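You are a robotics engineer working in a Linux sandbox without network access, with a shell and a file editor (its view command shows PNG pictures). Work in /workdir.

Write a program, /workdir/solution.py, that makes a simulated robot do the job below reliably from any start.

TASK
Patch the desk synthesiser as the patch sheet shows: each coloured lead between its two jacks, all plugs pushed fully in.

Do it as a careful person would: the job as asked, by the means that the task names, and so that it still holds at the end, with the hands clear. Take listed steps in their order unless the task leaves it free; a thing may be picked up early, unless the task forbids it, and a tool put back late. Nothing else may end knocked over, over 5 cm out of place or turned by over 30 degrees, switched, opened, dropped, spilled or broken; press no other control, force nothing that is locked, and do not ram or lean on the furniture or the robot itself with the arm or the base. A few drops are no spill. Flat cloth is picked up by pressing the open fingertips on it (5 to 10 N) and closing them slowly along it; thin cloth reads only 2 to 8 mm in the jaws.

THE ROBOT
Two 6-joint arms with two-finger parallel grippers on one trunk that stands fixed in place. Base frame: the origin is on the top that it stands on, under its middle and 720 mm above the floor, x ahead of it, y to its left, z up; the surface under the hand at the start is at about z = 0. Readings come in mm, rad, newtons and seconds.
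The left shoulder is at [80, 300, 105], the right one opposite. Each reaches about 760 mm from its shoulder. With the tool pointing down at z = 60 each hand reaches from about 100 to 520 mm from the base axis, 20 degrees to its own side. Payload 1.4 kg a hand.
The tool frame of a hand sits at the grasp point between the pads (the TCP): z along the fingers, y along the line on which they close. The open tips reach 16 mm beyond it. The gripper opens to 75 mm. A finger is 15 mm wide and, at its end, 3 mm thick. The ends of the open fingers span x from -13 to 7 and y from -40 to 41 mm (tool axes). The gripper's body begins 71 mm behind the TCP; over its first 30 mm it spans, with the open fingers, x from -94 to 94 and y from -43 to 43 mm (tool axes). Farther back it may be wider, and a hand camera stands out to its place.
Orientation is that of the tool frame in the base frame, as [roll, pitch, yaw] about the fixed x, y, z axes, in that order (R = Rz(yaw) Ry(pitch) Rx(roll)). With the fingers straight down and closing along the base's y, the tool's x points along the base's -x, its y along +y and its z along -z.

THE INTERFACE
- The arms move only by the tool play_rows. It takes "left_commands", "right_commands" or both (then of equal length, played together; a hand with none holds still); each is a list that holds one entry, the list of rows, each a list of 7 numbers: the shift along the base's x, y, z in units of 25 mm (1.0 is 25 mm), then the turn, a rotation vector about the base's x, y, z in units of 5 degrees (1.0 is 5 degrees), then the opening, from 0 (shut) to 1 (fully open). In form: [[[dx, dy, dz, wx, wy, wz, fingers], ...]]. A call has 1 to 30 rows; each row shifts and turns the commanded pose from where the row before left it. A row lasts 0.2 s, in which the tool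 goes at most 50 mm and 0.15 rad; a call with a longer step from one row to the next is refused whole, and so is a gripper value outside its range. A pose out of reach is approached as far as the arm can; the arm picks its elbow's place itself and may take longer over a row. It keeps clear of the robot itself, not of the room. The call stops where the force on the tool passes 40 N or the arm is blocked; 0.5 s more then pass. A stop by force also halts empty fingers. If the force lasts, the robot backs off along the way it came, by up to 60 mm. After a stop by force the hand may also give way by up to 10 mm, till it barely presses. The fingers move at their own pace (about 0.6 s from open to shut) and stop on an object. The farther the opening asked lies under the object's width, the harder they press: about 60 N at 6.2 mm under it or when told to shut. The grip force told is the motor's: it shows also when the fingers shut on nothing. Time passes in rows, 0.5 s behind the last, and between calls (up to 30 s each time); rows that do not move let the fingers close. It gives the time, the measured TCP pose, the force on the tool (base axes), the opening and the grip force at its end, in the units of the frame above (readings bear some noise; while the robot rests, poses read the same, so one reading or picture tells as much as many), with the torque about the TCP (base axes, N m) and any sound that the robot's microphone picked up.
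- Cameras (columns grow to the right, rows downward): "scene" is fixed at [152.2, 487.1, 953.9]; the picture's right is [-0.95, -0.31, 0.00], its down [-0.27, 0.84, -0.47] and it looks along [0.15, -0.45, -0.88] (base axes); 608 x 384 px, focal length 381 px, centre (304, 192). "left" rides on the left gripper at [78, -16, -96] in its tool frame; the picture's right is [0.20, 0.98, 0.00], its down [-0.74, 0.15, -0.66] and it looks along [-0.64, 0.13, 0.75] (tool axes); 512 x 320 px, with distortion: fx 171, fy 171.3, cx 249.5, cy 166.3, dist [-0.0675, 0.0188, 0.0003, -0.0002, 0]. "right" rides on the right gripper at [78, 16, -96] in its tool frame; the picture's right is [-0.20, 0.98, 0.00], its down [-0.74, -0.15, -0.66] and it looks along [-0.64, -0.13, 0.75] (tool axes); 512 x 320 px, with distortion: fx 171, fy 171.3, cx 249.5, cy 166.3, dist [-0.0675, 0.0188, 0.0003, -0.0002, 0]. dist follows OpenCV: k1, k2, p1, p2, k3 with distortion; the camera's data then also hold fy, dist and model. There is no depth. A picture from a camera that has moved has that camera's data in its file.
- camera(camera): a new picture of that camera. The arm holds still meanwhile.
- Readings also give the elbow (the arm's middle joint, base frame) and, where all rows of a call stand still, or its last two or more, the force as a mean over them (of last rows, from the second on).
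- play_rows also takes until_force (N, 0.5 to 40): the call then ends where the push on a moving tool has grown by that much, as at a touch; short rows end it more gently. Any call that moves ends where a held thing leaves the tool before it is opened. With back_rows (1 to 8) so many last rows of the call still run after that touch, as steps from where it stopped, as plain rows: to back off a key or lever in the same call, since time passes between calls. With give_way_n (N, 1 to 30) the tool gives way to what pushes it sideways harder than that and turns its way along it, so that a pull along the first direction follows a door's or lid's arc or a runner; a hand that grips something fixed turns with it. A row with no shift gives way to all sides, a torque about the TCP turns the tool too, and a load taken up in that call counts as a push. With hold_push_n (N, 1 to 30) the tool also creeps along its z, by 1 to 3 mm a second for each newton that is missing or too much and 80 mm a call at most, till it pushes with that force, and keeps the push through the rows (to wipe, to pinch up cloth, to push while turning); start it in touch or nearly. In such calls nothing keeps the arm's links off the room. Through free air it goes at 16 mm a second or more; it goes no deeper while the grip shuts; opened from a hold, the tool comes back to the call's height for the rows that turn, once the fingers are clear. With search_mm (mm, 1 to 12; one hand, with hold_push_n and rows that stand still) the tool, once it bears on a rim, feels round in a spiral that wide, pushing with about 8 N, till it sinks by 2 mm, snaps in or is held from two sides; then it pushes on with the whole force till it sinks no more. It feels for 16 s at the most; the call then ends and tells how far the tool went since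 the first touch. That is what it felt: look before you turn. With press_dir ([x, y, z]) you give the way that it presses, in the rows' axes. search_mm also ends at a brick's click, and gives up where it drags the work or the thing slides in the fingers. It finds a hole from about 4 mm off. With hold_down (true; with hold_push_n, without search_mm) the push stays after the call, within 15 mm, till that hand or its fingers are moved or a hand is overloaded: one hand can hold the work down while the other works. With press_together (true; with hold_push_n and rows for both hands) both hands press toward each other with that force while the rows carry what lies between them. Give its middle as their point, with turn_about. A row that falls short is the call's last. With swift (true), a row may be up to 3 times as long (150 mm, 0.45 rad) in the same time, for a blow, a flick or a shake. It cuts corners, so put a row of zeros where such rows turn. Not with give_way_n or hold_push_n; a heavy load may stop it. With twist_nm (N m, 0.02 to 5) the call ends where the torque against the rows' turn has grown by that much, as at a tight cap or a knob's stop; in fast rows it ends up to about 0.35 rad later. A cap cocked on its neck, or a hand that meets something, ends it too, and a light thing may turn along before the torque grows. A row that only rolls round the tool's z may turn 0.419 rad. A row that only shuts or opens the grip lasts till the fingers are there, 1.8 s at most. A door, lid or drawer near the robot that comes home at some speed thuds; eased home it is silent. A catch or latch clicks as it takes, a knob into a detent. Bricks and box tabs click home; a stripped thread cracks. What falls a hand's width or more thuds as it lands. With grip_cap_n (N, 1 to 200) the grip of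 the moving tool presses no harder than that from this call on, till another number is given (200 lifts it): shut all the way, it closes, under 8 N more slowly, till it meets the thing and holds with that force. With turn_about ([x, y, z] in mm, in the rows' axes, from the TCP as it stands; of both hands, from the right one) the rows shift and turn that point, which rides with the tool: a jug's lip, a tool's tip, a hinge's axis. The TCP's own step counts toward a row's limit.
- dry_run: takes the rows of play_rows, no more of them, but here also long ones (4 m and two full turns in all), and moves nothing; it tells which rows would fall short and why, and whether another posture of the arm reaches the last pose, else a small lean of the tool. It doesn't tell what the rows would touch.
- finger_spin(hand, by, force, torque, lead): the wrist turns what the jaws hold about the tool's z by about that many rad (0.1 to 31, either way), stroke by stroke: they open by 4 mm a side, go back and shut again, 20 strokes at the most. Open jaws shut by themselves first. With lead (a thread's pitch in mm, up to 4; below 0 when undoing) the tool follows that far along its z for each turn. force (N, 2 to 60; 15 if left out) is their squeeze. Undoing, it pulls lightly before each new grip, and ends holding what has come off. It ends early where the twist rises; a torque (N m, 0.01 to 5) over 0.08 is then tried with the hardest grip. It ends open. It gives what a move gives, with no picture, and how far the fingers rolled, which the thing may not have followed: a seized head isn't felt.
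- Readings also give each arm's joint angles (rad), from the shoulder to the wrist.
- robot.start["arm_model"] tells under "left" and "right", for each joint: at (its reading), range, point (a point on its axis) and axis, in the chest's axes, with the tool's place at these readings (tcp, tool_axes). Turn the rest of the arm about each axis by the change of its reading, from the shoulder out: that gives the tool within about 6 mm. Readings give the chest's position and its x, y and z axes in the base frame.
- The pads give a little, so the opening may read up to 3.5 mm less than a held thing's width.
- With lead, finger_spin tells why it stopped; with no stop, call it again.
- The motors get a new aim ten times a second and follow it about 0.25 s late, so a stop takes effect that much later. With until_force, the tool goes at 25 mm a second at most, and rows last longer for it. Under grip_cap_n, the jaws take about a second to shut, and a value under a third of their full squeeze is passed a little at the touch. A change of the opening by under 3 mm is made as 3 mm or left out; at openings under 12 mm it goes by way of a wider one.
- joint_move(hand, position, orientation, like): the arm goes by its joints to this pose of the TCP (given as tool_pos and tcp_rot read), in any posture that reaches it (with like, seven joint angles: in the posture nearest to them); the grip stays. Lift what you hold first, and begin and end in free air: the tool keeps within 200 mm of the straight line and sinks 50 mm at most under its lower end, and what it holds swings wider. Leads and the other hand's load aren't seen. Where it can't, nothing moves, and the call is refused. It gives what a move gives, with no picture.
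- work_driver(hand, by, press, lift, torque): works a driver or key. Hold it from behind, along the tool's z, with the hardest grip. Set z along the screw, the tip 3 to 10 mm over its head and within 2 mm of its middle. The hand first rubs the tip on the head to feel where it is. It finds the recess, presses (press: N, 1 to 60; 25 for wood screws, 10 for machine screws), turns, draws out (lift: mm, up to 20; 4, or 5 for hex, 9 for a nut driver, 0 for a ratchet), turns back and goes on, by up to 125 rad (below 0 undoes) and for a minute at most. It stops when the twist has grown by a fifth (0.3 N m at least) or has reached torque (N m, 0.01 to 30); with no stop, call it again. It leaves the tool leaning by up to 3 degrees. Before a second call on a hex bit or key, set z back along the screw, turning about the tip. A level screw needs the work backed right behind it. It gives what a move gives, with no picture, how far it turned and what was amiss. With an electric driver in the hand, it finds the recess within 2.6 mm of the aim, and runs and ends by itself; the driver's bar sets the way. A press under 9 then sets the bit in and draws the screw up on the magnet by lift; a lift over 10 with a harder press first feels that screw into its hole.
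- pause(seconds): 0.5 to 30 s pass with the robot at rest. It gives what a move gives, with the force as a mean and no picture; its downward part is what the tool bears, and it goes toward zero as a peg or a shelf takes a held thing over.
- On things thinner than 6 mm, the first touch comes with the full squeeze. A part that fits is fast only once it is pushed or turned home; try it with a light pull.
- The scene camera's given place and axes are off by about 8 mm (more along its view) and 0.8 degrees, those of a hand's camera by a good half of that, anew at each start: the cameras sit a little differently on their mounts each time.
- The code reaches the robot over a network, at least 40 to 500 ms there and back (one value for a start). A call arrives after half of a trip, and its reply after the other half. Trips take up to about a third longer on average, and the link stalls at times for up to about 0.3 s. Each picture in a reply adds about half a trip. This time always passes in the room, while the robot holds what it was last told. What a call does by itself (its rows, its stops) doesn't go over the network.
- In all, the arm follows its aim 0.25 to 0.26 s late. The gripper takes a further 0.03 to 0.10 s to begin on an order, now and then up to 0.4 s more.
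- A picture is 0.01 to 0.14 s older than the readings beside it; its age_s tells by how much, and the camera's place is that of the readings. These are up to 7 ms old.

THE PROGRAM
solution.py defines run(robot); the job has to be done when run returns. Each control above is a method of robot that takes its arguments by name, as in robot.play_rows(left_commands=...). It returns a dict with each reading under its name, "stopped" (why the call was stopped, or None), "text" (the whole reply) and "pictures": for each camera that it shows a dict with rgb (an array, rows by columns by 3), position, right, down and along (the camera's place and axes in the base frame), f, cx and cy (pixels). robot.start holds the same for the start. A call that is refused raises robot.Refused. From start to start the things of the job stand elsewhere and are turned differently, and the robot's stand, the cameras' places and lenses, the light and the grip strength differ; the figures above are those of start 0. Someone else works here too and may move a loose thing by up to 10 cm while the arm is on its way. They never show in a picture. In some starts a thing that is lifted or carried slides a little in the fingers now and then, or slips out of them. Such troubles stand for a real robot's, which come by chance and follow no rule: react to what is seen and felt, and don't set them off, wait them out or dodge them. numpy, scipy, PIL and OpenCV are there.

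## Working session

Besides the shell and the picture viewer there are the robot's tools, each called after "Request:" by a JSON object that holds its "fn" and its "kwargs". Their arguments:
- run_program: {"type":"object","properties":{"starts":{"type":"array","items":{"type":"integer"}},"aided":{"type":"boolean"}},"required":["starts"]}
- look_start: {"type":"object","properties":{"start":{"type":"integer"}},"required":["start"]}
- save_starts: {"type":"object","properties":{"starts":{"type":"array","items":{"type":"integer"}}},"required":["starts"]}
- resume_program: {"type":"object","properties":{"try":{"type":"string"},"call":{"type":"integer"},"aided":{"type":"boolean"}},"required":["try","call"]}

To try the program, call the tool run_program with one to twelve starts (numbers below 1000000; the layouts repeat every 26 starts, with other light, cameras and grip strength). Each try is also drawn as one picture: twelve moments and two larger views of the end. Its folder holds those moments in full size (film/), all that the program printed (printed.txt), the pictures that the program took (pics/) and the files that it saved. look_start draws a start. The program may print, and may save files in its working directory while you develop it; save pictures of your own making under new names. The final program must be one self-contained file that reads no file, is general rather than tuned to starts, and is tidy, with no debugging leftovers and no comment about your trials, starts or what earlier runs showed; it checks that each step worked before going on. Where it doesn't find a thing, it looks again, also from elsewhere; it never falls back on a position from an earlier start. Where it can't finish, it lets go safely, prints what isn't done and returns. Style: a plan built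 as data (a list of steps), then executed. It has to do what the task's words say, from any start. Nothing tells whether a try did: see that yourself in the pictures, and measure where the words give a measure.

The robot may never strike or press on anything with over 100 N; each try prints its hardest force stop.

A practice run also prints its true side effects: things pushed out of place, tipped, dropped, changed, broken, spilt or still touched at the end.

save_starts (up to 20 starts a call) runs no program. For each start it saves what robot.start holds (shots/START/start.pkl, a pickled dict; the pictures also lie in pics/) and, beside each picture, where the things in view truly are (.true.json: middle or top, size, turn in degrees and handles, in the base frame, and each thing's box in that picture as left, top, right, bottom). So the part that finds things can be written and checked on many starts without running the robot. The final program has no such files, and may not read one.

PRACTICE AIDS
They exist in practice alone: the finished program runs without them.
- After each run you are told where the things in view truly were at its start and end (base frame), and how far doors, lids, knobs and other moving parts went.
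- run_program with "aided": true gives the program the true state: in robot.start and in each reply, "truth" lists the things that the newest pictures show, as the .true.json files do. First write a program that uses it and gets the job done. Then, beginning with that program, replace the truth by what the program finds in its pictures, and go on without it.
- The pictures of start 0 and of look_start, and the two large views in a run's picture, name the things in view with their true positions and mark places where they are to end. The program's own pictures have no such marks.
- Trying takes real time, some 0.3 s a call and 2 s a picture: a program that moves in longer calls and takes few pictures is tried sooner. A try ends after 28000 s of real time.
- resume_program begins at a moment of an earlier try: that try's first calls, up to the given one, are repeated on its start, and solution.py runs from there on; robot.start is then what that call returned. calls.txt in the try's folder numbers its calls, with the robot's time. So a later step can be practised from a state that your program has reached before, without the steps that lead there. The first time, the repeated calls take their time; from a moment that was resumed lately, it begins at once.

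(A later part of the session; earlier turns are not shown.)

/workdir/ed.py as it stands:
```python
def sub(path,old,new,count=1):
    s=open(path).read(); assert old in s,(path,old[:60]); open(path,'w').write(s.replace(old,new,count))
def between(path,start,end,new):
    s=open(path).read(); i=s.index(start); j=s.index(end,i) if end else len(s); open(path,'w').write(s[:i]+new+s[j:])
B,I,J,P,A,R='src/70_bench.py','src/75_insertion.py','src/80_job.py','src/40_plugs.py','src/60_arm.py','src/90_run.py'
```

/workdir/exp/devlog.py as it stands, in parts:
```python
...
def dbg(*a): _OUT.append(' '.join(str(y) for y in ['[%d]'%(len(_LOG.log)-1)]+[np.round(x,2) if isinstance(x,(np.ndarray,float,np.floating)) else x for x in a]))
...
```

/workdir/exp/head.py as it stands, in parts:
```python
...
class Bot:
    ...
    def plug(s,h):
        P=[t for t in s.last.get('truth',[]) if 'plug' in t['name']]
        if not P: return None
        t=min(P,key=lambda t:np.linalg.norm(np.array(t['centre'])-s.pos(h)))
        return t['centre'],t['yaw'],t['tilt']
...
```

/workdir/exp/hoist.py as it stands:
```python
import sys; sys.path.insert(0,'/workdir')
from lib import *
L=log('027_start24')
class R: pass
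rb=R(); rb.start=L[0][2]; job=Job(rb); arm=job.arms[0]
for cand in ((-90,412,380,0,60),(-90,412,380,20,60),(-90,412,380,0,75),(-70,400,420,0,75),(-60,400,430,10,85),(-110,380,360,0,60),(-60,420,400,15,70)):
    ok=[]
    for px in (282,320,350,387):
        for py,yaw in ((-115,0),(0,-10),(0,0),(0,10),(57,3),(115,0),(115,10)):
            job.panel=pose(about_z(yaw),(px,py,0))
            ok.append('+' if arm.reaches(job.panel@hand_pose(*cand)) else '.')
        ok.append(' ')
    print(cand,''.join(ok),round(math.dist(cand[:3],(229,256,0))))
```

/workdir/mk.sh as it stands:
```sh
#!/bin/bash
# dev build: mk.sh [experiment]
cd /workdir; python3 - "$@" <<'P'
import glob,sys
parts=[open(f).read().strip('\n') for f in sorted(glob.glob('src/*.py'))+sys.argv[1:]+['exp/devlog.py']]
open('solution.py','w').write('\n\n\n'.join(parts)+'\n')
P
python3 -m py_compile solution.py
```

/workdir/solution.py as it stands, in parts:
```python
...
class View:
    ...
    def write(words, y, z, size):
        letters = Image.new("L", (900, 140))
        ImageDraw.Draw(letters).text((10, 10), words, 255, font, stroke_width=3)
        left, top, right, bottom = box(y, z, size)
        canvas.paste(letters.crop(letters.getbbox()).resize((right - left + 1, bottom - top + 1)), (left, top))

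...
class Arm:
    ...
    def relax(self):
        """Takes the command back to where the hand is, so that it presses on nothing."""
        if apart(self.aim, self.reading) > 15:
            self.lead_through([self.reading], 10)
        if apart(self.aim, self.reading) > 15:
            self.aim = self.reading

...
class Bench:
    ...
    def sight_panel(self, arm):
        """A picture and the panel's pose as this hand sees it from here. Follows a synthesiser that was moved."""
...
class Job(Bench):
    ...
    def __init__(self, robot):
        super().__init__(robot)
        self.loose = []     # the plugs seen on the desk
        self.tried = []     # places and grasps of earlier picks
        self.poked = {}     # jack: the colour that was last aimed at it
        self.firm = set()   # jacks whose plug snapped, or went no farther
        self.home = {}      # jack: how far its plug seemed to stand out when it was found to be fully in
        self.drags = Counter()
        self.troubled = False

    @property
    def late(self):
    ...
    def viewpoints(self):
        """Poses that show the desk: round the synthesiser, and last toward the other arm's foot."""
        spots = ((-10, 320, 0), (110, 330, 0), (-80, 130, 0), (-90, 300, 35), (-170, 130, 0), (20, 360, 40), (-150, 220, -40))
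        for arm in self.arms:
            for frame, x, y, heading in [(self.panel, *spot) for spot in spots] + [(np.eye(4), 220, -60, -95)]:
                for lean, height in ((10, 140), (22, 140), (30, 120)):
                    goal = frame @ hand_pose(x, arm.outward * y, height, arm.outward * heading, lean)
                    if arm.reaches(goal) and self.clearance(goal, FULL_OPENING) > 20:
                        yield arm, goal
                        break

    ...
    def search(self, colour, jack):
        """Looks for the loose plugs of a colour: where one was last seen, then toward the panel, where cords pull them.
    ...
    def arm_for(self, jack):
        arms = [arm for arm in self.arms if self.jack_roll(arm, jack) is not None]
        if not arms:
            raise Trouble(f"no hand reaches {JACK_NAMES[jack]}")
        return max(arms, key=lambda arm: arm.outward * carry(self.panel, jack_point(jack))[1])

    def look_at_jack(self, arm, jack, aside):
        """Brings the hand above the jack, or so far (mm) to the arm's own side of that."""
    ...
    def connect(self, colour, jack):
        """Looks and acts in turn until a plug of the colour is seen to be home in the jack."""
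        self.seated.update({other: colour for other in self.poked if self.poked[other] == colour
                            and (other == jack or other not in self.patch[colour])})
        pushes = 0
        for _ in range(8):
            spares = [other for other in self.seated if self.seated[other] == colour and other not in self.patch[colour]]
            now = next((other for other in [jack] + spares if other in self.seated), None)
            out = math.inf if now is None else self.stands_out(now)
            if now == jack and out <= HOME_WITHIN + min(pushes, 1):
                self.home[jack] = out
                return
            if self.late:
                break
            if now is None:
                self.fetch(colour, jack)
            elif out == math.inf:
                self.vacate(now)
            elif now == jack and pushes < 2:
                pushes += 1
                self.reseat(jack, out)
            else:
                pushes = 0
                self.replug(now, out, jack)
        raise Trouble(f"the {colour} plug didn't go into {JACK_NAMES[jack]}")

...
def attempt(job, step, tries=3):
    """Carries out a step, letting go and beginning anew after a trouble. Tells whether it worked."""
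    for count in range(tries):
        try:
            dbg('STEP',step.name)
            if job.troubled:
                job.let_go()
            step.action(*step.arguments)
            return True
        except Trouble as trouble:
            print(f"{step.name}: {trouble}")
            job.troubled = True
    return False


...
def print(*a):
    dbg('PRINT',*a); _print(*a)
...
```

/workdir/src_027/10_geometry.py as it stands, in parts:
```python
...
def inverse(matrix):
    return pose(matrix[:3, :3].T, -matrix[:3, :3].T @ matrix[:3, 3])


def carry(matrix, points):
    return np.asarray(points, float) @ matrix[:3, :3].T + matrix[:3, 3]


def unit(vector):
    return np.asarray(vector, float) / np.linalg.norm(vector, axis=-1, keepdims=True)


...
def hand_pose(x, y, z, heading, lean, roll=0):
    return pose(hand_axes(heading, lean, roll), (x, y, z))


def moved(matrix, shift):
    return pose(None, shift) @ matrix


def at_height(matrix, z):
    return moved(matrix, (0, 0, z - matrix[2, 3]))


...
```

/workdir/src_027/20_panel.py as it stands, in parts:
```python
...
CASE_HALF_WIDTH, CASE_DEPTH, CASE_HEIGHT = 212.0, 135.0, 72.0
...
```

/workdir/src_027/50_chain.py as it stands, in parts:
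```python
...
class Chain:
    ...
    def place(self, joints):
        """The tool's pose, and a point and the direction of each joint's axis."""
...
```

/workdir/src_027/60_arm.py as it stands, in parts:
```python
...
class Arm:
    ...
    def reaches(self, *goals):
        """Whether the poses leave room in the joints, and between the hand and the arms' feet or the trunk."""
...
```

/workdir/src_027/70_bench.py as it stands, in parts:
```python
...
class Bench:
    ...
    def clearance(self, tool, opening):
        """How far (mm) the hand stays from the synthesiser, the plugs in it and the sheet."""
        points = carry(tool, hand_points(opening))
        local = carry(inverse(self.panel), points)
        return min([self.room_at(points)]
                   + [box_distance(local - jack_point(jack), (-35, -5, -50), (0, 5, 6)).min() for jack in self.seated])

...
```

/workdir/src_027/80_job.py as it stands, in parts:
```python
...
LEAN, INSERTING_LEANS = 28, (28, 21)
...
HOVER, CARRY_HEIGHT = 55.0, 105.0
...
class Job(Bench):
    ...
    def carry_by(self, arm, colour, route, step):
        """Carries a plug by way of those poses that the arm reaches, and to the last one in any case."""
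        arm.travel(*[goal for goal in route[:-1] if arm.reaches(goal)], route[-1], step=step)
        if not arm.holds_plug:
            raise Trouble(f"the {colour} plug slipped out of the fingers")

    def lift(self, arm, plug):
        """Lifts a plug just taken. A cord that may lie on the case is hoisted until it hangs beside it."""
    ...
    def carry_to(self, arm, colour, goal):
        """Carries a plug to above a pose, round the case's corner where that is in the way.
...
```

```bash
cd /workdir; sed -i 's/^for cand in .*/for cand in ((-60,400,430,30,85),(-70,410,420,30,85),(-70,410,420,40,85),(-80,420,400,35,80),(-60,420,420,25,80)):/' exp/hoist.py; python3 exp/hoist.py; grep -n "hoist" -B6 -A8 src/80_job.py | sed -n 1,200p | tail -22
```

```text
(-60, 400, 430, 30, 85) .++.+++ .++++++ +++++++ +++++++  538
(-70, 410, 420, 30, 85) .++.+++ .++++++ +++++++ +++++++  538
(-70, 410, 420, 40, 85) .++.+++ .++.+++ .++.+++ +++++++  538
(-80, 420, 400, 35, 80) .++.+++ .++++++ +++++++ +++++++  531
(-60, 420, 420, 25, 80) .++.+++ +++++++ +++++++ +++++++  536
404-
405-    def lift(self, arm, plug):
406:        """Lifts a plug just taken. A cord that may lie on the case is hoisted until it hangs beside it."""
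407-        colour, tether, start = plug.colour, self.tether(plug.colour), arm.tool
408-        slack = -plug.place[:3, 0] if tether is None else unit((tether - start[:3, 3]) * (1, 1, 0))
409-        lifted = moved(start, (0, 0, 45) + 8 * slack)
410-        if not arm.reaches(lifted) or self.clearance(lifted, arm.opening) < 10:
411-            lifted = moved(start, (0, 0, HOVER))
412-        self.carry_by(arm, colour, [lifted], 12)
413-        ends = [plug] + [other for other in self.loose if other.colour == colour]
414-        x, y, _ = carry(inverse(self.panel), start[:3, 3])
415-        if tether is None and x > -20 and min(map(self.cord_gap, ends)) < -12:
416-            y = math.copysign(max(abs(y), CASE_HALF_WIDTH + 80), y)
417:            dbg('hoist',x,y)
418-            route = [at_height(lifted, CARRY_HEIGHT), self.panel @ hand_pose(min(x, 90), y, 290, 0, 60),
419-                     self.panel @ hand_pose(-40, y, 220, 0, 45),
420-                     self.panel @ hand_pose(-55, y - math.copysign(30, y), CARRY_HEIGHT, 0, LEAN)]
421-            self.carry_by(arm, colour, [lifted] + [goal for goal in route if arm.reaches(goal)], 18)
422-
423-    def carry_to(self, arm, colour, goal):
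424-        """Carries a plug to above a pose, round the case's corner where that is in the way.
425-
```

```bash
cd /workdir; python3 - <<'P'
from ed import *
between(J,'''    def lift(self, arm, plug):''','''    def carry_to(''','''    def lift(self, arm, plug):
        """Lifts a plug just taken. A cord that may lie on the case is hoisted until it draws its other plug out."""
        colour, tether, start = plug.colour, self.tether(plug.colour), arm.tool
        slack = -plug.place[:3, 0] if tether is None else unit((tether - start[:3, 3]) * (1, 1, 0))
        lifted = moved(start, (0, 0, 45) + 8 * slack)
        if not arm.reaches(lifted) or self.clearance(lifted, arm.opening) < 10:
            lifted = moved(start, (0, 0, HOVER))
        self.carry_by(arm, colour, [lifted], 12)
        ends = [plug] + [other for other in self.loose if other.colour == colour]
        x, y, _ = carry(inverse(self.panel), start[:3, 3])
        if tether is None and x > -20 and min(map(self.cord_gap, ends)) < -12:
            dbg('hoist',x,y)
            stations = ((min(x, 90), 80, 290, 0, 60), (-60, 210, 420, 25, 80), (-40, 110, 220, 0, 45),
                        (-55, 50, CARRY_HEIGHT, 0, LEAN))
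            route = [self.panel @ hand_pose(back, np.sign(y) * (CASE_HALF_WIDTH + aside), z, np.sign(y) * heading, lean)
                     for back, aside, z, heading, lean in stations]
            self.carry_by(arm, colour, list(filter(arm.reaches, [lifted, at_height(lifted, CARRY_HEIGHT)] + route)) or [lifted], 18)

''')
sub(J,'''            self.carry_by(arm, colour, list(filter(arm.reaches, [lifted, at_height(lifted, CARRY_HEIGHT)] + route)) or [lifted], 18)
''','''            self.carry_by(arm, colour, [lifted, *filter(arm.reaches, [at_height(lifted, CARRY_HEIGHT)] + route)], 18)
''')
P
./mk.sh
```

```text
(no output)
```

Request:
{"fn": "run_program", "kwargs": {"starts": [24,50,76,102,128,6,32,58,16,42,13,4], "aided": true}}

```text
start 24: the program ran to its end; ended at 966 s after 395 calls; force stops 0; side effects: none; picture: runs/028_start24/film.png
truly, at the start (base frame, mm): red patch lead middle [457.0, 283.0, 38.0]; red plug middle [539.0, 359.0, 6.0], turned -59.0 degrees; red plug middle [561.0, 324.0, 6.0], turned -59.0 degrees; yellow patch lead middle [216.0, -291.0, 3.0]; yellow plug middle [315.0, -217.0, 6.0], turned -62.0 degrees; yellow plug middle [334.0, -252.0, 6.0], turned -62.0 degrees; blue patch lead middle [337.0, 367.0, 3.0]; blue plug middle [460.0, 380.0, 6.0], turned -93.0 degrees; blue plug middle [458.0, 340.0, 6.0], turned -93.0 degrees; green patch lead middle [328.0, -284.0, 6.0]; green plug middle [451.0, -285.0, 6.0], turned -101.0 degrees; green plug middle [443.0, -324.0, 6.0], turned -101.0 degrees; orange patch lead middle [380.0, -447.0, 3.0]; orange plug middle [484.0, -379.0, 6.0], turned -66.0 degrees; orange plug middle [500.0, -416.0, 6.0], turned -66.0 degrees; desk synthesiser middle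 [419.0, 57.0, 36.0], turned -87.0 degrees
truly, at the end (base frame, mm): red patch lead middle [229.0, 167.0, 23.0]; red plug middle [334.0, 230.0, 30.0], turned -87.0 degrees; red plug middle [338.0, 166.0, 30.0], turned 93.0 degrees; yellow patch lead middle [253.0, 83.0, 13.0]; yellow plug middle [347.0, -26.0, 30.0], turned -88.0 degrees; yellow plug middle [336.0, 198.0, 30.0], turned -86.0 degrees; blue patch lead middle [224.0, 93.0, 15.0]; blue plug middle [342.0, 70.0, 30.0], turned -88.0 degrees; blue plug middle [339.0, 134.0, 30.0], turned -87.0 degrees; green patch lead middle [232.0, -38.0, 16.0]; green plug middle [345.0, 6.0, 30.0], turned -87.0 degrees; green plug middle [350.0, -90.0, 30.0], turned -87.0 degrees; orange patch lead middle [234.0, -100.0, 14.0]; orange plug middle [351.0, -122.0, 30.0], turned -87.0 degrees; orange plug middle [348.0, -58.0, 30.0], turned -87.0 degrees; diffuser block middle [324.0, 573.0, 28.0], turned -94.0 degrees
The synthesiser is patched.
calls 396 real 2083 s cpu 113

start 50: the program ran to its end; ended at 866 s after 398 calls; force stops 0; side effects: none; picture: runs/028_start50/film.png
truly, at the start (base frame, mm): red patch lead middle [457.0, 283.0, 38.0]; red plug middle [539.0, 359.0, 6.0], turned -59.0 degrees; red plug middle [561.0, 324.0, 6.0], turned -59.0 degrees; yellow patch lead middle [216.0, -291.0, 3.0]; yellow plug middle [315.0, -217.0, 6.0], turned -62.0 degrees; yellow plug middle [334.0, -252.0, 6.0], turned -62.0 degrees; blue patch lead middle [337.0, 367.0, 3.0]; blue plug middle [460.0, 380.0, 6.0], turned -93.0 degrees; blue plug middle [458.0, 340.0, 6.0], turned -93.0 degrees; green patch lead middle [328.0, -284.0, 6.0]; green plug middle [451.0, -285.0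, 6.0], turned -101.0 degrees; green plug middle [443.0, -324.0, 6.0], turned -101.0 degrees; orange patch lead middle [380.0, -447.0, 3.0]; orange plug middle [484.0, -379.0, 6.0], turned -66.0 degrees; orange plug middle [500.0, -416.0, 6.0], turned -66.0 degrees; desk synthesiser middle [419.0, 57.0, 36.0], turned -87.0 degrees
truly, at the end (base frame, mm): red patch lead middle [226.0, 180.0, 19.0]; red plug middle [336.0, 230.0, 30.0], turned -87.0 degrees; red plug middle [339.0, 167.0, 30.0], turned -88.0 degrees; yellow patch lead middle [251.0, 83.0, 14.0]; yellow plug middle [347.0, -25.0, 30.0], turned -88.0 degrees; yellow plug middle [337.0, 198.0, 30.0], turned -87.0 degrees; blue patch lead middle [226.0, 102.0, 13.0]; blue plug middle [342.0, 71.0, 30.0], turned -88.0 degrees; blue plug middle [340.0, 135.0, 30.0], turned -88.0 degrees; green patch lead middle [233.0, -36.0, 15.0]; green plug middle [345.0, 7.0, 30.0], turned -88.0 degrees; green plug middle [349.0, -89.0, 30.0], turned -88.0 degrees; orange patch lead middle [233.0, -99.0, 14.0]; orange plug middle [350.0, -121.0, 30.0], turned -88.0 degrees; orange plug middle [347.0, -57.0, 30.0], turned -88.0 degrees; diffuser block middle [248.0, 573.0, 15.0], turned -89.0 degrees
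green lead into AMPLIFIER IN: something is in the left fingers' way
green lead into FILTER OUT: the right arm fell short of [239.  52.  25.]
The synthesiser is patched.
calls 399 real 1850 s cpu 129

start 76: the program ran to its end; ended at 860 s after 417 calls; force stops 0; side effects: none; picture: runs/028_start76/film.png
truly, at the start (base frame, mm): red patch lead middle [457.0, 283.0, 38.0]; red plug middle [539.0, 359.0, 6.0], turned -59.0 degrees; red plug middle [561.0, 324.0, 6.0], turned -59.0 degrees; yellow patch lead middle [216.0, -291.0, 3.0]; yellow plug middle [315.0, -217.0, 6.0], turned -62.0 degrees; yellow plug middle [334.0, -252.0, 6.0], turned -62.0 degrees; blue patch lead middle [337.0, 367.0, 3.0]; blue plug middle [460.0, 380.0, 6.0], turned -93.0 degrees; blue plug middle [458.0, 340.0, 6.0], turned -93.0 degrees; green patch lead middle [328.0, -284.0, 6.0]; green plug middle [451.0, -285.0, 6.0], turned -101.0 degrees; green plug middle [443.0, -324.0, 6.0], turned -101.0 degrees; orange patch lead middle [380.0, -447.0, 3.0]; orange plug middle [484.0, -379.0, 6.0], turned -66.0 degrees; orange plug middle [500.0, -416.0, 6.0], turned -66.0 degrees; desk synthesiser middle [419.0, 57.0, 36.0], turned -87.0 degrees
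truly, at the end (base frame, mm): red patch lead middle [233.0, 161.0, 19.0]; red plug middle [335.0, 230.0, 30.0], turned -87.0 degrees; red plug middle [339.0, 166.0, 30.0], turned -88.0 degrees; yellow patch lead middle [253.0, 82.0, 14.0]; yellow plug middle [347.0, -25.0, 30.0], turned -88.0 degrees; yellow plug middle [337.0, 198.0, 30.0], turned -87.0 degrees; blue patch lead middle [227.0, 98.0, 13.0]; blue plug middle [343.0, 70.0, 30.0], turned -88.0 degrees; blue plug middle [340.0, 134.0, 30.0], turned -87.0 degrees; green patch lead middle [231.0, -41.0, 16.0]; green plug middle [346.0, 6.0, 30.0], turned -88.0 degrees; green plug middle [350.0, -89.0, 30.0], turned -87.0 degrees; orange patch lead middle [235.0, -99.0, 15.0]; orange plug middle [352.0, -121.0, 30.0], turned -87.0 degrees; orange plug middle [349.0, -57.0, 30.0], turned -88.0 degrees; diffuser block middle [248.0, 573.0, 15.0], turned -89.0 degrees
green lead into FILTER OUT: something is in the right fingers' way
The synthesiser is patched.
calls 418 real 1832 s cpu 134

start 102: the program ran to its end; ended at 1067 s after 524 calls; force stops 0; side effects: none; picture: runs/028_start102/film.png
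truly, at the start (base frame, mm): red patch lead middle [457.0, 283.0, 38.0]; red plug middle [539.0, 359.0, 6.0], turned -59.0 degrees; red plug middle [561.0, 324.0, 6.0], turned -59.0 degrees; yellow patch lead middle [216.0, -291.0, 3.0]; yellow plug middle [315.0, -217.0, 6.0], turned -62.0 degrees; yellow plug middle [334.0, -252.0, 6.0], turned -62.0 degrees; blue patch lead middle [337.0, 367.0, 3.0]; blue plug middle [460.0, 380.0, 6.0], turned -93.0 degrees; blue plug middle [458.0, 340.0, 6.0], turned -93.0 degrees; green patch lead middle [328.0, -284.0, 6.0]; green plug middle [451.0, -285.0, 6.0], turned -101.0 degrees; green plug middle [443.0, -324.0, 6.0], turned -101.0 degrees; orange patch lead middle [380.0, -447.0, 3.0]; orange plug middle [484.0, -379.0, 6.0], turned -66.0 degrees; orange plug middle [500.0, -416.0, 6.0], turned -66.0 degrees; desk synthesiser middle [419.0, 57.0, 36.0], turned -87.0 degrees
truly, at the end (base frame, mm): red patch lead middle [242.0, 147.0, 14.0]; red plug middle [332.0, 229.0, 30.0], turned -87.0 degrees; red plug middle [336.0, 165.0, 30.0], turned -87.0 degrees; yellow patch lead middle [248.0, 75.0, 13.0]; yellow plug middle [346.0, -27.0, 30.0], turned -87.0 degrees; yellow plug middle [334.0, 197.0, 30.0], turned -86.0 degrees; blue patch lead middle [224.0, 98.0, 13.0]; blue plug middle [341.0, 69.0, 30.0], turned -87.0 degrees; blue plug middle [337.0, 133.0, 30.0], turned -87.0 degrees; green patch lead middle [230.0, -43.0, 16.0]; green plug middle [344.0, 5.0, 30.0], turned -87.0 degrees; green plug middle [349.0, -90.0, 30.0], turned -87.0 degrees; orange patch lead middle [233.0, -102.0, 15.0]; orange plug middle [351.0, -122.0, 30.0], turned -87.0 degrees; orange plug middle [347.0, -59.0, 30.0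], turned -87.0 degrees; diffuser block middle [248.0, 573.0, 15.0], turned -89.0 degrees
green lead into FILTER OUT: the right arm fell short of [227.  73.  25.]
green lead into FILTER OUT: the right arm fell short of [259.  25.  25.]
green lead into FILTER OUT: the left arm fell short of [240.  23.  26.]
The synthesiser is patched.
calls 525 real 2408 s cpu 166

start 128: the program ran to its end; ended at 913 s after 386 calls; force stops 0; side effects: none; picture: runs/028_start128/film.png
truly, at the start (base frame, mm): red patch lead middle [457.0, 283.0, 38.0]; red plug middle [539.0, 359.0, 6.0], turned -59.0 degrees; red plug middle [561.0, 324.0, 6.0], turned -59.0 degrees; yellow patch lead middle [216.0, -291.0, 3.0]; yellow plug middle [315.0, -217.0, 6.0], turned -62.0 degrees; yellow plug middle [334.0, -252.0, 6.0], turned -62.0 degrees; blue patch lead middle [337.0, 367.0, 3.0]; blue plug middle [460.0, 380.0, 6.0], turned -93.0 degrees; blue plug middle [458.0, 340.0, 6.0], turned -93.0 degrees; green patch lead middle [328.0, -284.0, 6.0]; green plug middle [451.0, -285.0, 6.0], turned -101.0 degrees; green plug middle [443.0, -324.0, 6.0], turned -101.0 degrees; orange patch lead middle [380.0, -447.0, 3.0]; orange plug middle [484.0, -379.0, 6.0], turned -66.0 degrees; orange plug middle [500.0, -416.0, 6.0], turned -66.0 degrees; desk synthesiser middle [419.0, 57.0, 36.0], turned -87.0 degrees
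truly, at the end (base frame, mm): red patch lead middle [226.0, 177.0, 22.0]; red plug middle [334.0, 230.0, 30.0], turned -87.0 degrees; red plug middle [339.0, 166.0, 30.0], turned 93.0 degrees; yellow patch lead middle [252.0, 82.0, 14.0]; yellow plug middle [347.0, -26.0, 30.0], turned -88.0 degrees; yellow plug middle [337.0, 198.0, 30.0], turned -87.0 degrees; blue patch lead middle [224.0, 99.0, 14.0]; blue plug middle [343.0, 70.0, 30.0], turned -88.0 degrees; blue plug middle [339.0, 134.0, 30.0], turned -87.0 degrees; green patch lead middle [239.0, -49.0, 15.0]; green plug middle [350.0, -90.0, 30.0], turned -88.0 degrees; green plug middle [346.0, 6.0, 30.0], turned -87.0 degrees; orange patch lead middle [235.0, -101.0, 15.0]; orange plug middle [352.0, -122.0, 30.0], turned -88.0 degrees; orange plug middle [349.0, -58.0, 30.0], turned -87.0 degrees; diffuser block middle [248.0, 573.0, 15.0], turned -89.0 degrees
The synthesiser is patched.
calls 387 real 1821 s cpu 115

start 6: the program ran to its end; ended at 661 s after 333 calls; force stops 0; side effects: none; picture: runs/028_start6/film.png
truly, at the start (base frame, mm): red patch lead middle [372.0, 446.0, 3.0]; red plug middle [491.0, 482.0, 6.0], turned -82.0 degrees; red plug middle [496.0, 443.0, 6.0], turned -82.0 degrees; yellow patch lead middle [282.0, -177.0, 3.0]; yellow plug middle [404.0, -153.0, 6.0], turned -88.0 degrees; yellow plug middle [405.0, -193.0, 6.0], turned -88.0 degrees; blue patch lead middle [316.0, 313.0, 3.0]; blue plug middle [412.0, 386.0, 6.0], turned -53.0 degrees; blue plug middle [436.0, 354.0, 6.0], turned -53.0 degrees; green patch lead middle [226.0, -250.0, 3.0]; green plug middle [350.0, -234.0, 6.0], turned -92.0 degrees; green plug middle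 [348.0, -274.0, 6.0], turned -92.0 degrees; orange patch lead middle [396.0, -353.0, 3.0]; orange plug middle [510.0, -305.0, 6.0], turned -76.0 degrees; orange plug middle [519.0, -343.0, 6.0], turned -76.0 degrees; desk synthesiser middle [410.0, 94.0, 36.0], turned -84.0 degrees
truly, at the end (base frame, mm): red patch lead middle [201.0, 222.0, 14.0]; red plug middle [321.0, 197.0, 30.0], turned -84.0 degrees; red plug middle [314.0, 261.0, 30.0], turned -84.0 degrees; yellow patch lead middle [240.0, 108.0, 14.0]; yellow plug middle [341.0, 6.0, 30.0], turned -84.0 degrees; yellow plug middle [317.0, 229.0, 30.0], turned -83.0 degrees; blue patch lead middle [210.0, 126.0, 24.0]; blue plug middle [324.0, 165.0, 30.0], turned -84.0 degrees; blue plug middle [331.0, 102.0, 30.0], turned 96.0 degrees; green patch lead middle [230.0, -25.0, 15.0]; green plug middle [348.0, -57.0, 30.0], turned -84.0 degrees; green plug middle [338.0, 38.0, 30.0], turned -84.0 degrees; orange patch lead middle [233.0, -75.0, 15.0]; orange plug middle [351.0, -89.0, 30.0], turned -84.0 degrees; orange plug middle [344.0, -26.0, 30.0], turned -84.0 degrees; ball grille middle [313.0, -760.0, 143.0], turned -90.0 degrees
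The synthesiser is patched.
calls 334 real 1506 s cpu 106

start 32: the program ran to its end; ended at 696 s after 314 calls; force stops 0; side effects: none; picture: runs/028_start32/film.png
truly, at the start (base frame, mm): red patch lead middle [372.0, 446.0, 3.0]; red plug middle [491.0, 482.0, 6.0], turned -82.0 degrees; red plug middle [496.0, 443.0, 6.0], turned -82.0 degrees; yellow patch lead middle [282.0, -177.0, 3.0]; yellow plug middle [404.0, -153.0, 6.0], turned -88.0 degrees; yellow plug middle [405.0, -193.0, 6.0], turned -88.0 degrees; blue patch lead middle [316.0, 313.0, 3.0]; blue plug middle [412.0, 386.0, 6.0], turned -53.0 degrees; blue plug middle [436.0, 354.0, 6.0], turned -53.0 degrees; green patch lead middle [226.0, -250.0, 3.0]; green plug middle [350.0, -234.0, 6.0], turned -92.0 degrees; green plug middle [348.0, -274.0, 6.0], turned -92.0 degrees; orange patch lead middle [396.0, -353.0, 3.0]; orange plug middle [510.0, -305.0, 6.0], turned -76.0 degrees; orange plug middle [519.0, -343.0, 6.0], turned -76.0 degrees; desk synthesiser middle [410.0, 94.0, 36.0], turned -84.0 degrees
truly, at the end (base frame, mm): red patch lead middle [201.0, 222.0, 14.0]; red plug middle [320.0, 197.0, 30.0], turned -84.0 degrees; red plug middle [313.0, 261.0, 30.0], turned -84.0 degrees; yellow patch lead middle [239.0, 108.0, 14.0]; yellow plug middle [340.0, 6.0, 30.0], turned -85.0 degrees; yellow plug middle [317.0, 229.0, 30.0], turned -83.0 degrees; blue patch lead middle [209.0, 126.0, 24.0]; blue plug middle [324.0, 165.0, 30.0], turned -84.0 degrees; blue plug middle [330.0, 102.0, 30.0], turned 95.0 degrees; green patch lead middle [230.0, -25.0, 15.0]; green plug middle [347.0, -57.0, 30.0], turned -84.0 degrees; green plug middle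 [337.0, 38.0, 30.0], turned -84.0 degrees; orange patch lead middle [232.0, -74.0, 15.0]; orange plug middle [350.0, -89.0, 30.0], turned -84.0 degrees; orange plug middle [344.0, -26.0, 30.0], turned -84.0 degrees; ball grille middle [313.0, -760.0, 143.0], turned -90.0 degrees
The synthesiser is patched.
calls 315 real 1555 s cpu 115

start 58: the program ran to its end; ended at 759 s after 320 calls; force stops 0; side effects: none; picture: runs/028_start58/film.png
truly, at the start (base frame, mm): red patch lead middle [372.0, 446.0, 3.0]; red plug middle [491.0, 482.0, 6.0], turned -82.0 degrees; red plug middle [496.0, 443.0, 6.0], turned -82.0 degrees; yellow patch lead middle [282.0, -177.0, 3.0]; yellow plug middle [404.0, -153.0, 6.0], turned -88.0 degrees; yellow plug middle [405.0, -193.0, 6.0], turned -88.0 degrees; blue patch lead middle [316.0, 313.0, 3.0]; blue plug middle [412.0, 386.0, 6.0], turned -53.0 degrees; blue plug middle [436.0, 354.0, 6.0], turned -53.0 degrees; green patch lead middle [226.0, -250.0, 3.0]; green plug middle [350.0, -234.0, 6.0], turned -92.0 degrees; green plug middle [348.0, -274.0, 6.0], turned -92.0 degrees; orange patch lead middle [396.0, -353.0, 3.0]; orange plug middle [510.0, -305.0, 6.0], turned -76.0 degrees; orange plug middle [519.0, -343.0, 6.0], turned -76.0 degrees; desk synthesiser middle [410.0, 94.0, 36.0], turned -84.0 degrees
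truly, at the end (base frame, mm): red patch lead middle [203.0, 225.0, 14.0]; red plug middle [323.0, 198.0, 30.0], turned -85.0 degrees; red plug middle [315.0, 262.0, 30.0], turned -84.0 degrees; yellow patch lead middle [241.0, 110.0, 14.0]; yellow plug middle [341.0, 7.0, 30.0], turned -85.0 degrees; yellow plug middle [320.0, 230.0, 30.0], turned -84.0 degrees; blue patch lead middle [211.0, 127.0, 24.0]; blue plug middle [326.0, 166.0, 30.0], turned -84.0 degrees; blue plug middle [332.0, 103.0, 30.0], turned 95.0 degrees; green patch lead middle [230.0, -22.0, 14.0]; green plug middle [347.0, -56.0, 30.0], turned -85.0 degrees; green plug middle [338.0, 39.0, 30.0], turned -84.0 degrees; orange patch lead middle [232.0, -73.0, 15.0]; orange plug middle [351.0, -88.0, 30.0], turned -85.0 degrees; orange plug middle [344.0, -25.0, 30.0], turned -84.0 degrees; ball grille middle [313.0, -760.0, 143.0], turned -90.0 degrees
The synthesiser is patched.
calls 321 real 1621 s cpu 103

start 16: the program ran to its end; ended at 656 s after 332 calls; force stops 0; side effects: none; picture: runs/028_start16/film.png
truly, at the start (base frame, mm): red patch lead middle [207.0, 321.0, 3.0]; red plug middle [320.0, 372.0, 6.0], turned -75.0 degrees; red plug middle [330.0, 334.0, 6.0], turned -75.0 degrees; yellow patch lead middle [208.0, -265.0, 3.0]; yellow plug middle [332.0, -273.0, 6.0], turned -102.0 degrees; yellow plug middle [322.0, -312.0, 6.0], turned -103.0 degrees; blue patch lead middle [299.0, 263.0, 3.0]; blue plug middle [421.0, 287.0, 6.0], turned -88.0 degrees; blue plug middle [422.0, 247.0, 6.0], turned -88.0 degrees; green patch lead middle [344.0, -285.0, 3.0]; green plug middle [462.0, -324.0, 6.0], turned -117.0 degrees; green plug middle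 [444.0, -359.0, 6.0], turned -117.0 degrees; orange patch lead middle [300.0, -410.0, 3.0]; orange plug middle [419.0, -446.0, 6.0], turned -116.0 degrees; orange plug middle [401.0, -482.0, 6.0], turned -116.0 degrees; diffuser block middle [400.0, 523.0, 53.0], turned -90.0 degrees
truly, at the end (base frame, mm): red patch lead middle [210.0, 135.0, 13.0]; red plug middle [327.0, 98.0, 30.0], turned -89.0 degrees; red plug middle [326.0, 162.0, 30.0], turned -89.0 degrees; yellow patch lead middle [231.0, -7.0, 28.0]; yellow plug middle [329.0, -94.0, 30.0], turned -89.0 degrees; yellow plug middle [326.0, 130.0, 30.0], turned -89.0 degrees; blue patch lead middle [210.0, 30.0, 15.0]; blue plug middle [326.0, 66.0, 30.0], turned -89.0 degrees; blue plug middle [328.0, 2.0, 30.0], turned -90.0 degrees; green patch lead middle [244.0, -123.0, 20.0]; green plug middle [329.0, -158.0, 30.0], turned -90.0 degrees; green plug middle [329.0, -62.0, 30.0], turned -89.0 degrees; orange patch lead middle [216.0, -146.0, 15.0]; orange plug middle [330.0, -190.0, 30.0], turned -90.0 degrees; orange plug middle [329.0, -126.0, 30.0], turned -89.0 degrees; diffuser block middle [248.0, 523.0, 15.0], turned -89.0 degrees
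The synthesiser is patched.
calls 333 real 1518 s cpu 100

start 42: the program ran to its end; ended at 680 s after 326 calls; force stops 0; side effects: none; picture: runs/028_start42/film.png
truly, at the start (base frame, mm): red patch lead middle [207.0, 321.0, 3.0]; red plug middle [320.0, 372.0, 6.0], turned -75.0 degrees; red plug middle [330.0, 334.0, 6.0], turned -75.0 degrees; yellow patch lead middle [208.0, -265.0, 3.0]; yellow plug middle [332.0, -273.0, 6.0], turned -102.0 degrees; yellow plug middle [322.0, -312.0, 6.0], turned -103.0 degrees; blue patch lead middle [299.0, 263.0, 3.0]; blue plug middle [421.0, 287.0, 6.0], turned -88.0 degrees; blue plug middle [422.0, 247.0, 6.0], turned -88.0 degrees; green patch lead middle [344.0, -285.0, 3.0]; green plug middle [462.0, -324.0, 6.0], turned -117.0 degrees; green plug middle [444.0, -359.0, 6.0], turned -117.0 degrees; orange patch lead middle [300.0, -410.0, 3.0]; orange plug middle [419.0, -446.0, 6.0], turned -116.0 degrees; orange plug middle [401.0, -482.0, 6.0], turned -116.0 degrees; diffuser block middle [400.0, 523.0, 53.0], turned -90.0 degrees
truly, at the end (base frame, mm): red patch lead middle [207.0, 136.0, 13.0]; red plug middle [324.0, 99.0, 30.0], turned -90.0 degrees; red plug middle [323.0, 163.0, 30.0], turned -90.0 degrees; yellow patch lead middle [228.0, -8.0, 27.0]; yellow plug middle [324.0, -93.0, 30.0], turned -90.0 degrees; yellow plug middle [324.0, 131.0, 30.0], turned -90.0 degrees; blue patch lead middle [207.0, 33.0, 16.0]; blue plug middle [324.0, 67.0, 30.0], turned -90.0 degrees; blue plug middle [324.0, 3.0, 30.0], turned -90.0 degrees; green patch lead middle [237.0, -120.0, 19.0]; green plug middle [324.0, -157.0, 30.0], turned -90.0 degrees; green plug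 middle [324.0, -61.0, 30.0], turned -90.0 degrees; orange patch lead middle [210.0, -140.0, 15.0]; orange plug middle [324.0, -188.0, 30.0], turned -90.0 degrees; orange plug middle [324.0, -125.0, 30.0], turned -90.0 degrees; diffuser block middle [248.0, 523.0, 15.0], turned -89.0 degrees
The synthesiser is patched.
calls 327 real 1549 s cpu 105

start 13: the program ran to its end; ended at 661 s after 323 calls; force stops 0; side effects: none; picture: runs/028_start13/film.png
truly, at the start (base frame, mm): red patch lead middle [358.0, 406.0, 3.0]; red plug middle [476.0, 368.0, 6.0], turned -117.0 degrees; red plug middle [458.0, 332.0, 6.0], turned -117.0 degrees; yellow patch lead middle [255.0, -247.0, 3.0]; yellow plug middle [378.0, -257.0, 6.0], turned -104.0 degrees; yellow plug middle [369.0, -295.0, 6.0], turned -104.0 degrees; blue patch lead middle [201.0, 272.0, 3.0]; blue plug middle [324.0, 287.0, 6.0], turned -93.0 degrees; blue plug middle [323.0, 247.0, 6.0], turned -93.0 degrees; green patch lead middle [321.0, -360.0, 3.0]; green plug middle [444.0, -341.0, 6.0], turned -90.0 degrees; green plug middle [444.0, -381.0, 6.0], turned -90.0 degrees; orange patch lead middle [173.0, -474.0, 3.0]; orange plug middle [295.0, -456.0, 6.0], turned -91.0 degrees; orange plug middle [295.0, -496.0, 6.0], turned -91.0 degrees; diffuser block middle [350.0, 523.0, 53.0], turned -90.0 degrees
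truly, at the end (base frame, mm): red patch lead middle [158.0, 147.0, 16.0]; red plug middle [274.0, 110.0, 30.0], turned -90.0 degrees; red plug middle [274.0, 174.0, 30.0], turned -90.0 degrees; yellow patch lead middle [187.0, 31.0, 19.0]; yellow plug middle [274.0, 142.0, 30.0], turned 91.0 degrees; yellow plug middle [273.0, -82.0, 30.0], turned -91.0 degrees; blue patch lead middle [157.0, 51.0, 14.0]; blue plug middle [274.0, 14.0, 30.0], turned -90.0 degrees; blue plug middle [274.0, 78.0, 30.0], turned -90.0 degrees; green patch lead middle [160.0, -100.0, 15.0]; green plug middle [273.0, -146.0, 30.0], turned -91.0 degrees; green plug middle [273.0, -50.0, 30.0], turned -90.0 degrees; orange patch lead middle [157.0, -150.0, 14.0]; orange plug middle [272.0, -178.0, 30.0], turned -91.0 degrees; orange plug middle [273.0, -114.0, 30.0], turned -90.0 degrees; diffuser block middle [274.0, 599.0, 40.0], turned -87.0 degrees
The synthesiser is patched.
calls 324 real 1423 s cpu 108

start 4: the program ran to its end; ended at 680 s after 324 calls; force stops 0; side effects: none; picture: runs/028_start4/film.png
truly, at the start (base frame, mm): red patch lead middle [342.0, 352.0, 3.0]; red plug middle [454.0, 406.0, 6.0], turned -73.0 degrees; red plug middle [466.0, 368.0, 6.0], turned -73.0 degrees; yellow patch lead middle [299.0, -230.0, 3.0]; yellow plug middle [423.0, -225.0, 6.0], turned -97.0 degrees; yellow plug middle [418.0, -264.0, 6.0], turned -97.0 degrees; blue patch lead middle [220.0, 275.0, 3.0]; blue plug middle [339.0, 312.0, 6.0], turned -82.0 degrees; blue plug middle [344.0, 272.0, 6.0], turned -82.0 degrees; green patch lead middle [380.0, -344.0, 3.0]; green plug middle [499.0, -379.0, 6.0], turned -115.0 degrees; green plug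 middle [482.0, -415.0, 6.0], turned -115.0 degrees; orange patch lead middle [271.0, -396.0, 3.0]; orange plug middle [395.0, -406.0, 6.0], turned -104.0 degrees; orange plug middle [385.0, -444.0, 6.0], turned -104.0 degrees; diffuser block middle [350.0, 523.0, 53.0], turned -90.0 degrees
truly, at the end (base frame, mm): red patch lead middle [202.0, 168.0, 14.0]; red plug middle [318.0, 128.0, 30.0], turned -91.0 degrees; red plug middle [319.0, 192.0, 30.0], turned -91.0 degrees; yellow patch lead middle [237.0, 50.0, 19.0]; yellow plug middle [318.0, 160.0, 30.0], turned -91.0 degrees; yellow plug middle [314.0, -64.0, 30.0], turned -92.0 degrees; blue patch lead middle [201.0, 71.0, 12.0]; blue plug middle [316.0, 32.0, 30.0], turned -91.0 degrees; blue plug middle [317.0, 96.0, 30.0], turned -91.0 degrees; green patch lead middle [200.0, -80.0, 17.0]; green plug middle [313.0, -128.0, 30.0], turned -91.0 degrees; green plug middle [315.0, -32.0, 30.0], turned -91.0 degrees; orange patch lead middle [197.0, -130.0, 13.0]; orange plug middle [312.0, -160.0, 30.0], turned -91.0 degrees; orange plug middle [313.0, -96.0, 30.0], turned -91.0 degrees; diffuser block middle [198.0, 523.0, 15.0], turned -89.0 degrees
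The synthesiser is patched.
calls 325 real 1506 s cpu 105
```

```bash
cd /workdir; cp -r src src_028; python3 - <<'P'
from ed import *
sub(J,'''        self.troubled = False
        for arm in self.arms:
            arm.relax()''','''        for arm in self.arms:
            arm.relax()''')
sub(J,'''        pushes = 0
        for _ in range(8):''','''        if self.troubled:  # a pull on a cord may have moved the synthesiser
            self.look_at_jack(self.arm_for(jack), jack, 0)
            self.sight_panel(self.busy)
        pushes = 0
        for _ in range(8):''')
sub(R,'''            step.action(*step.arguments)
''','''            step.action(*step.arguments)
            job.troubled = False
''')
sub(R,"for count in range(tries):","for _ in range(tries):")
P
cat > mkfinal.py <<'P'
import glob,re,ast,builtins
parts=[open(f).read().strip('\n') for f in sorted(glob.glob('src/*.py'))]
lines=[l for l in ('\n\n\n'.join(parts)+'\n').split('\n') if not re.search(r'(^|[\s:])(dbg|note)\(',l)]
s='\n'.join(lines); open('solution.py','w').write(s)
tree=ast.parse(s)
for fn in ast.walk(tree):
    if isinstance(fn,ast.FunctionDef):
        st={n.id for n in ast.walk(fn) if isinstance(n,ast.Name) and isinstance(n.ctx,ast.Store)}|{a.arg for a in fn.args.args}
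        ld={n.id for n in ast.walk(fn) if isinstance(n,ast.Name) and isinstance(n.ctx,ast.Load)}
        if st-ld-{'_','self'}: print('unused local',fn.name,st-ld-{'_','self'})
loads={n.id for n in ast.walk(tree) if isinstance(n,ast.Name) and isinstance(n.ctx,ast.Load)}
attrs={n.attr for n in ast.walk(tree) if isinstance(n,ast.Attribute) and isinstance(n.ctx,ast.Load)}
defs={n.name for n in ast.walk(tree) if isinstance(n,(ast.FunctionDef,ast.ClassDef))}
stores={n.id for n in ast.walk(tree) if isinstance(n,ast.Name) and isinstance(n.ctx,ast.Store)}|{a.arg for n in ast.walk(tree) if isinstance(n,ast.arguments) for a in n.args+n.kwonlyargs+[x for x in (n.vararg,n.kwarg) if x]}|{n.name for n in ast.walk(tree) if isinstance(n,ast.ExceptHandler)}
imps={(a.asname or a.name) for n in ast.walk(tree) if isinstance(n,(ast.Import,ast.ImportFrom)) for a in n.names}
print('unused defs',defs-loads-attrs-{'__init__','run'}); print('unused names',(stores|imps)-loads-{'_',None})
print('unused attrs',{n.attr for n in ast.walk(tree) if isinstance(n,ast.Attribute) and isinstance(n.ctx,ast.Store)}-attrs)
print('undefined',loads-defs-stores-imps-set(dir(builtins)))
print(len(lines),'lines; long:',[(i+1,len(l)) for i,l in enumerate(lines) if len(l)>130])
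P
python3 mkfinal.py; grep -n -i -E "dbg|note\(|truth|trial|start [0-9]|layout|open\(|pickle" solution.py
```

```text
unused defs {'rays'}
unused names set()
unused attrs set()
undefined set()
1910 lines; long: []
```

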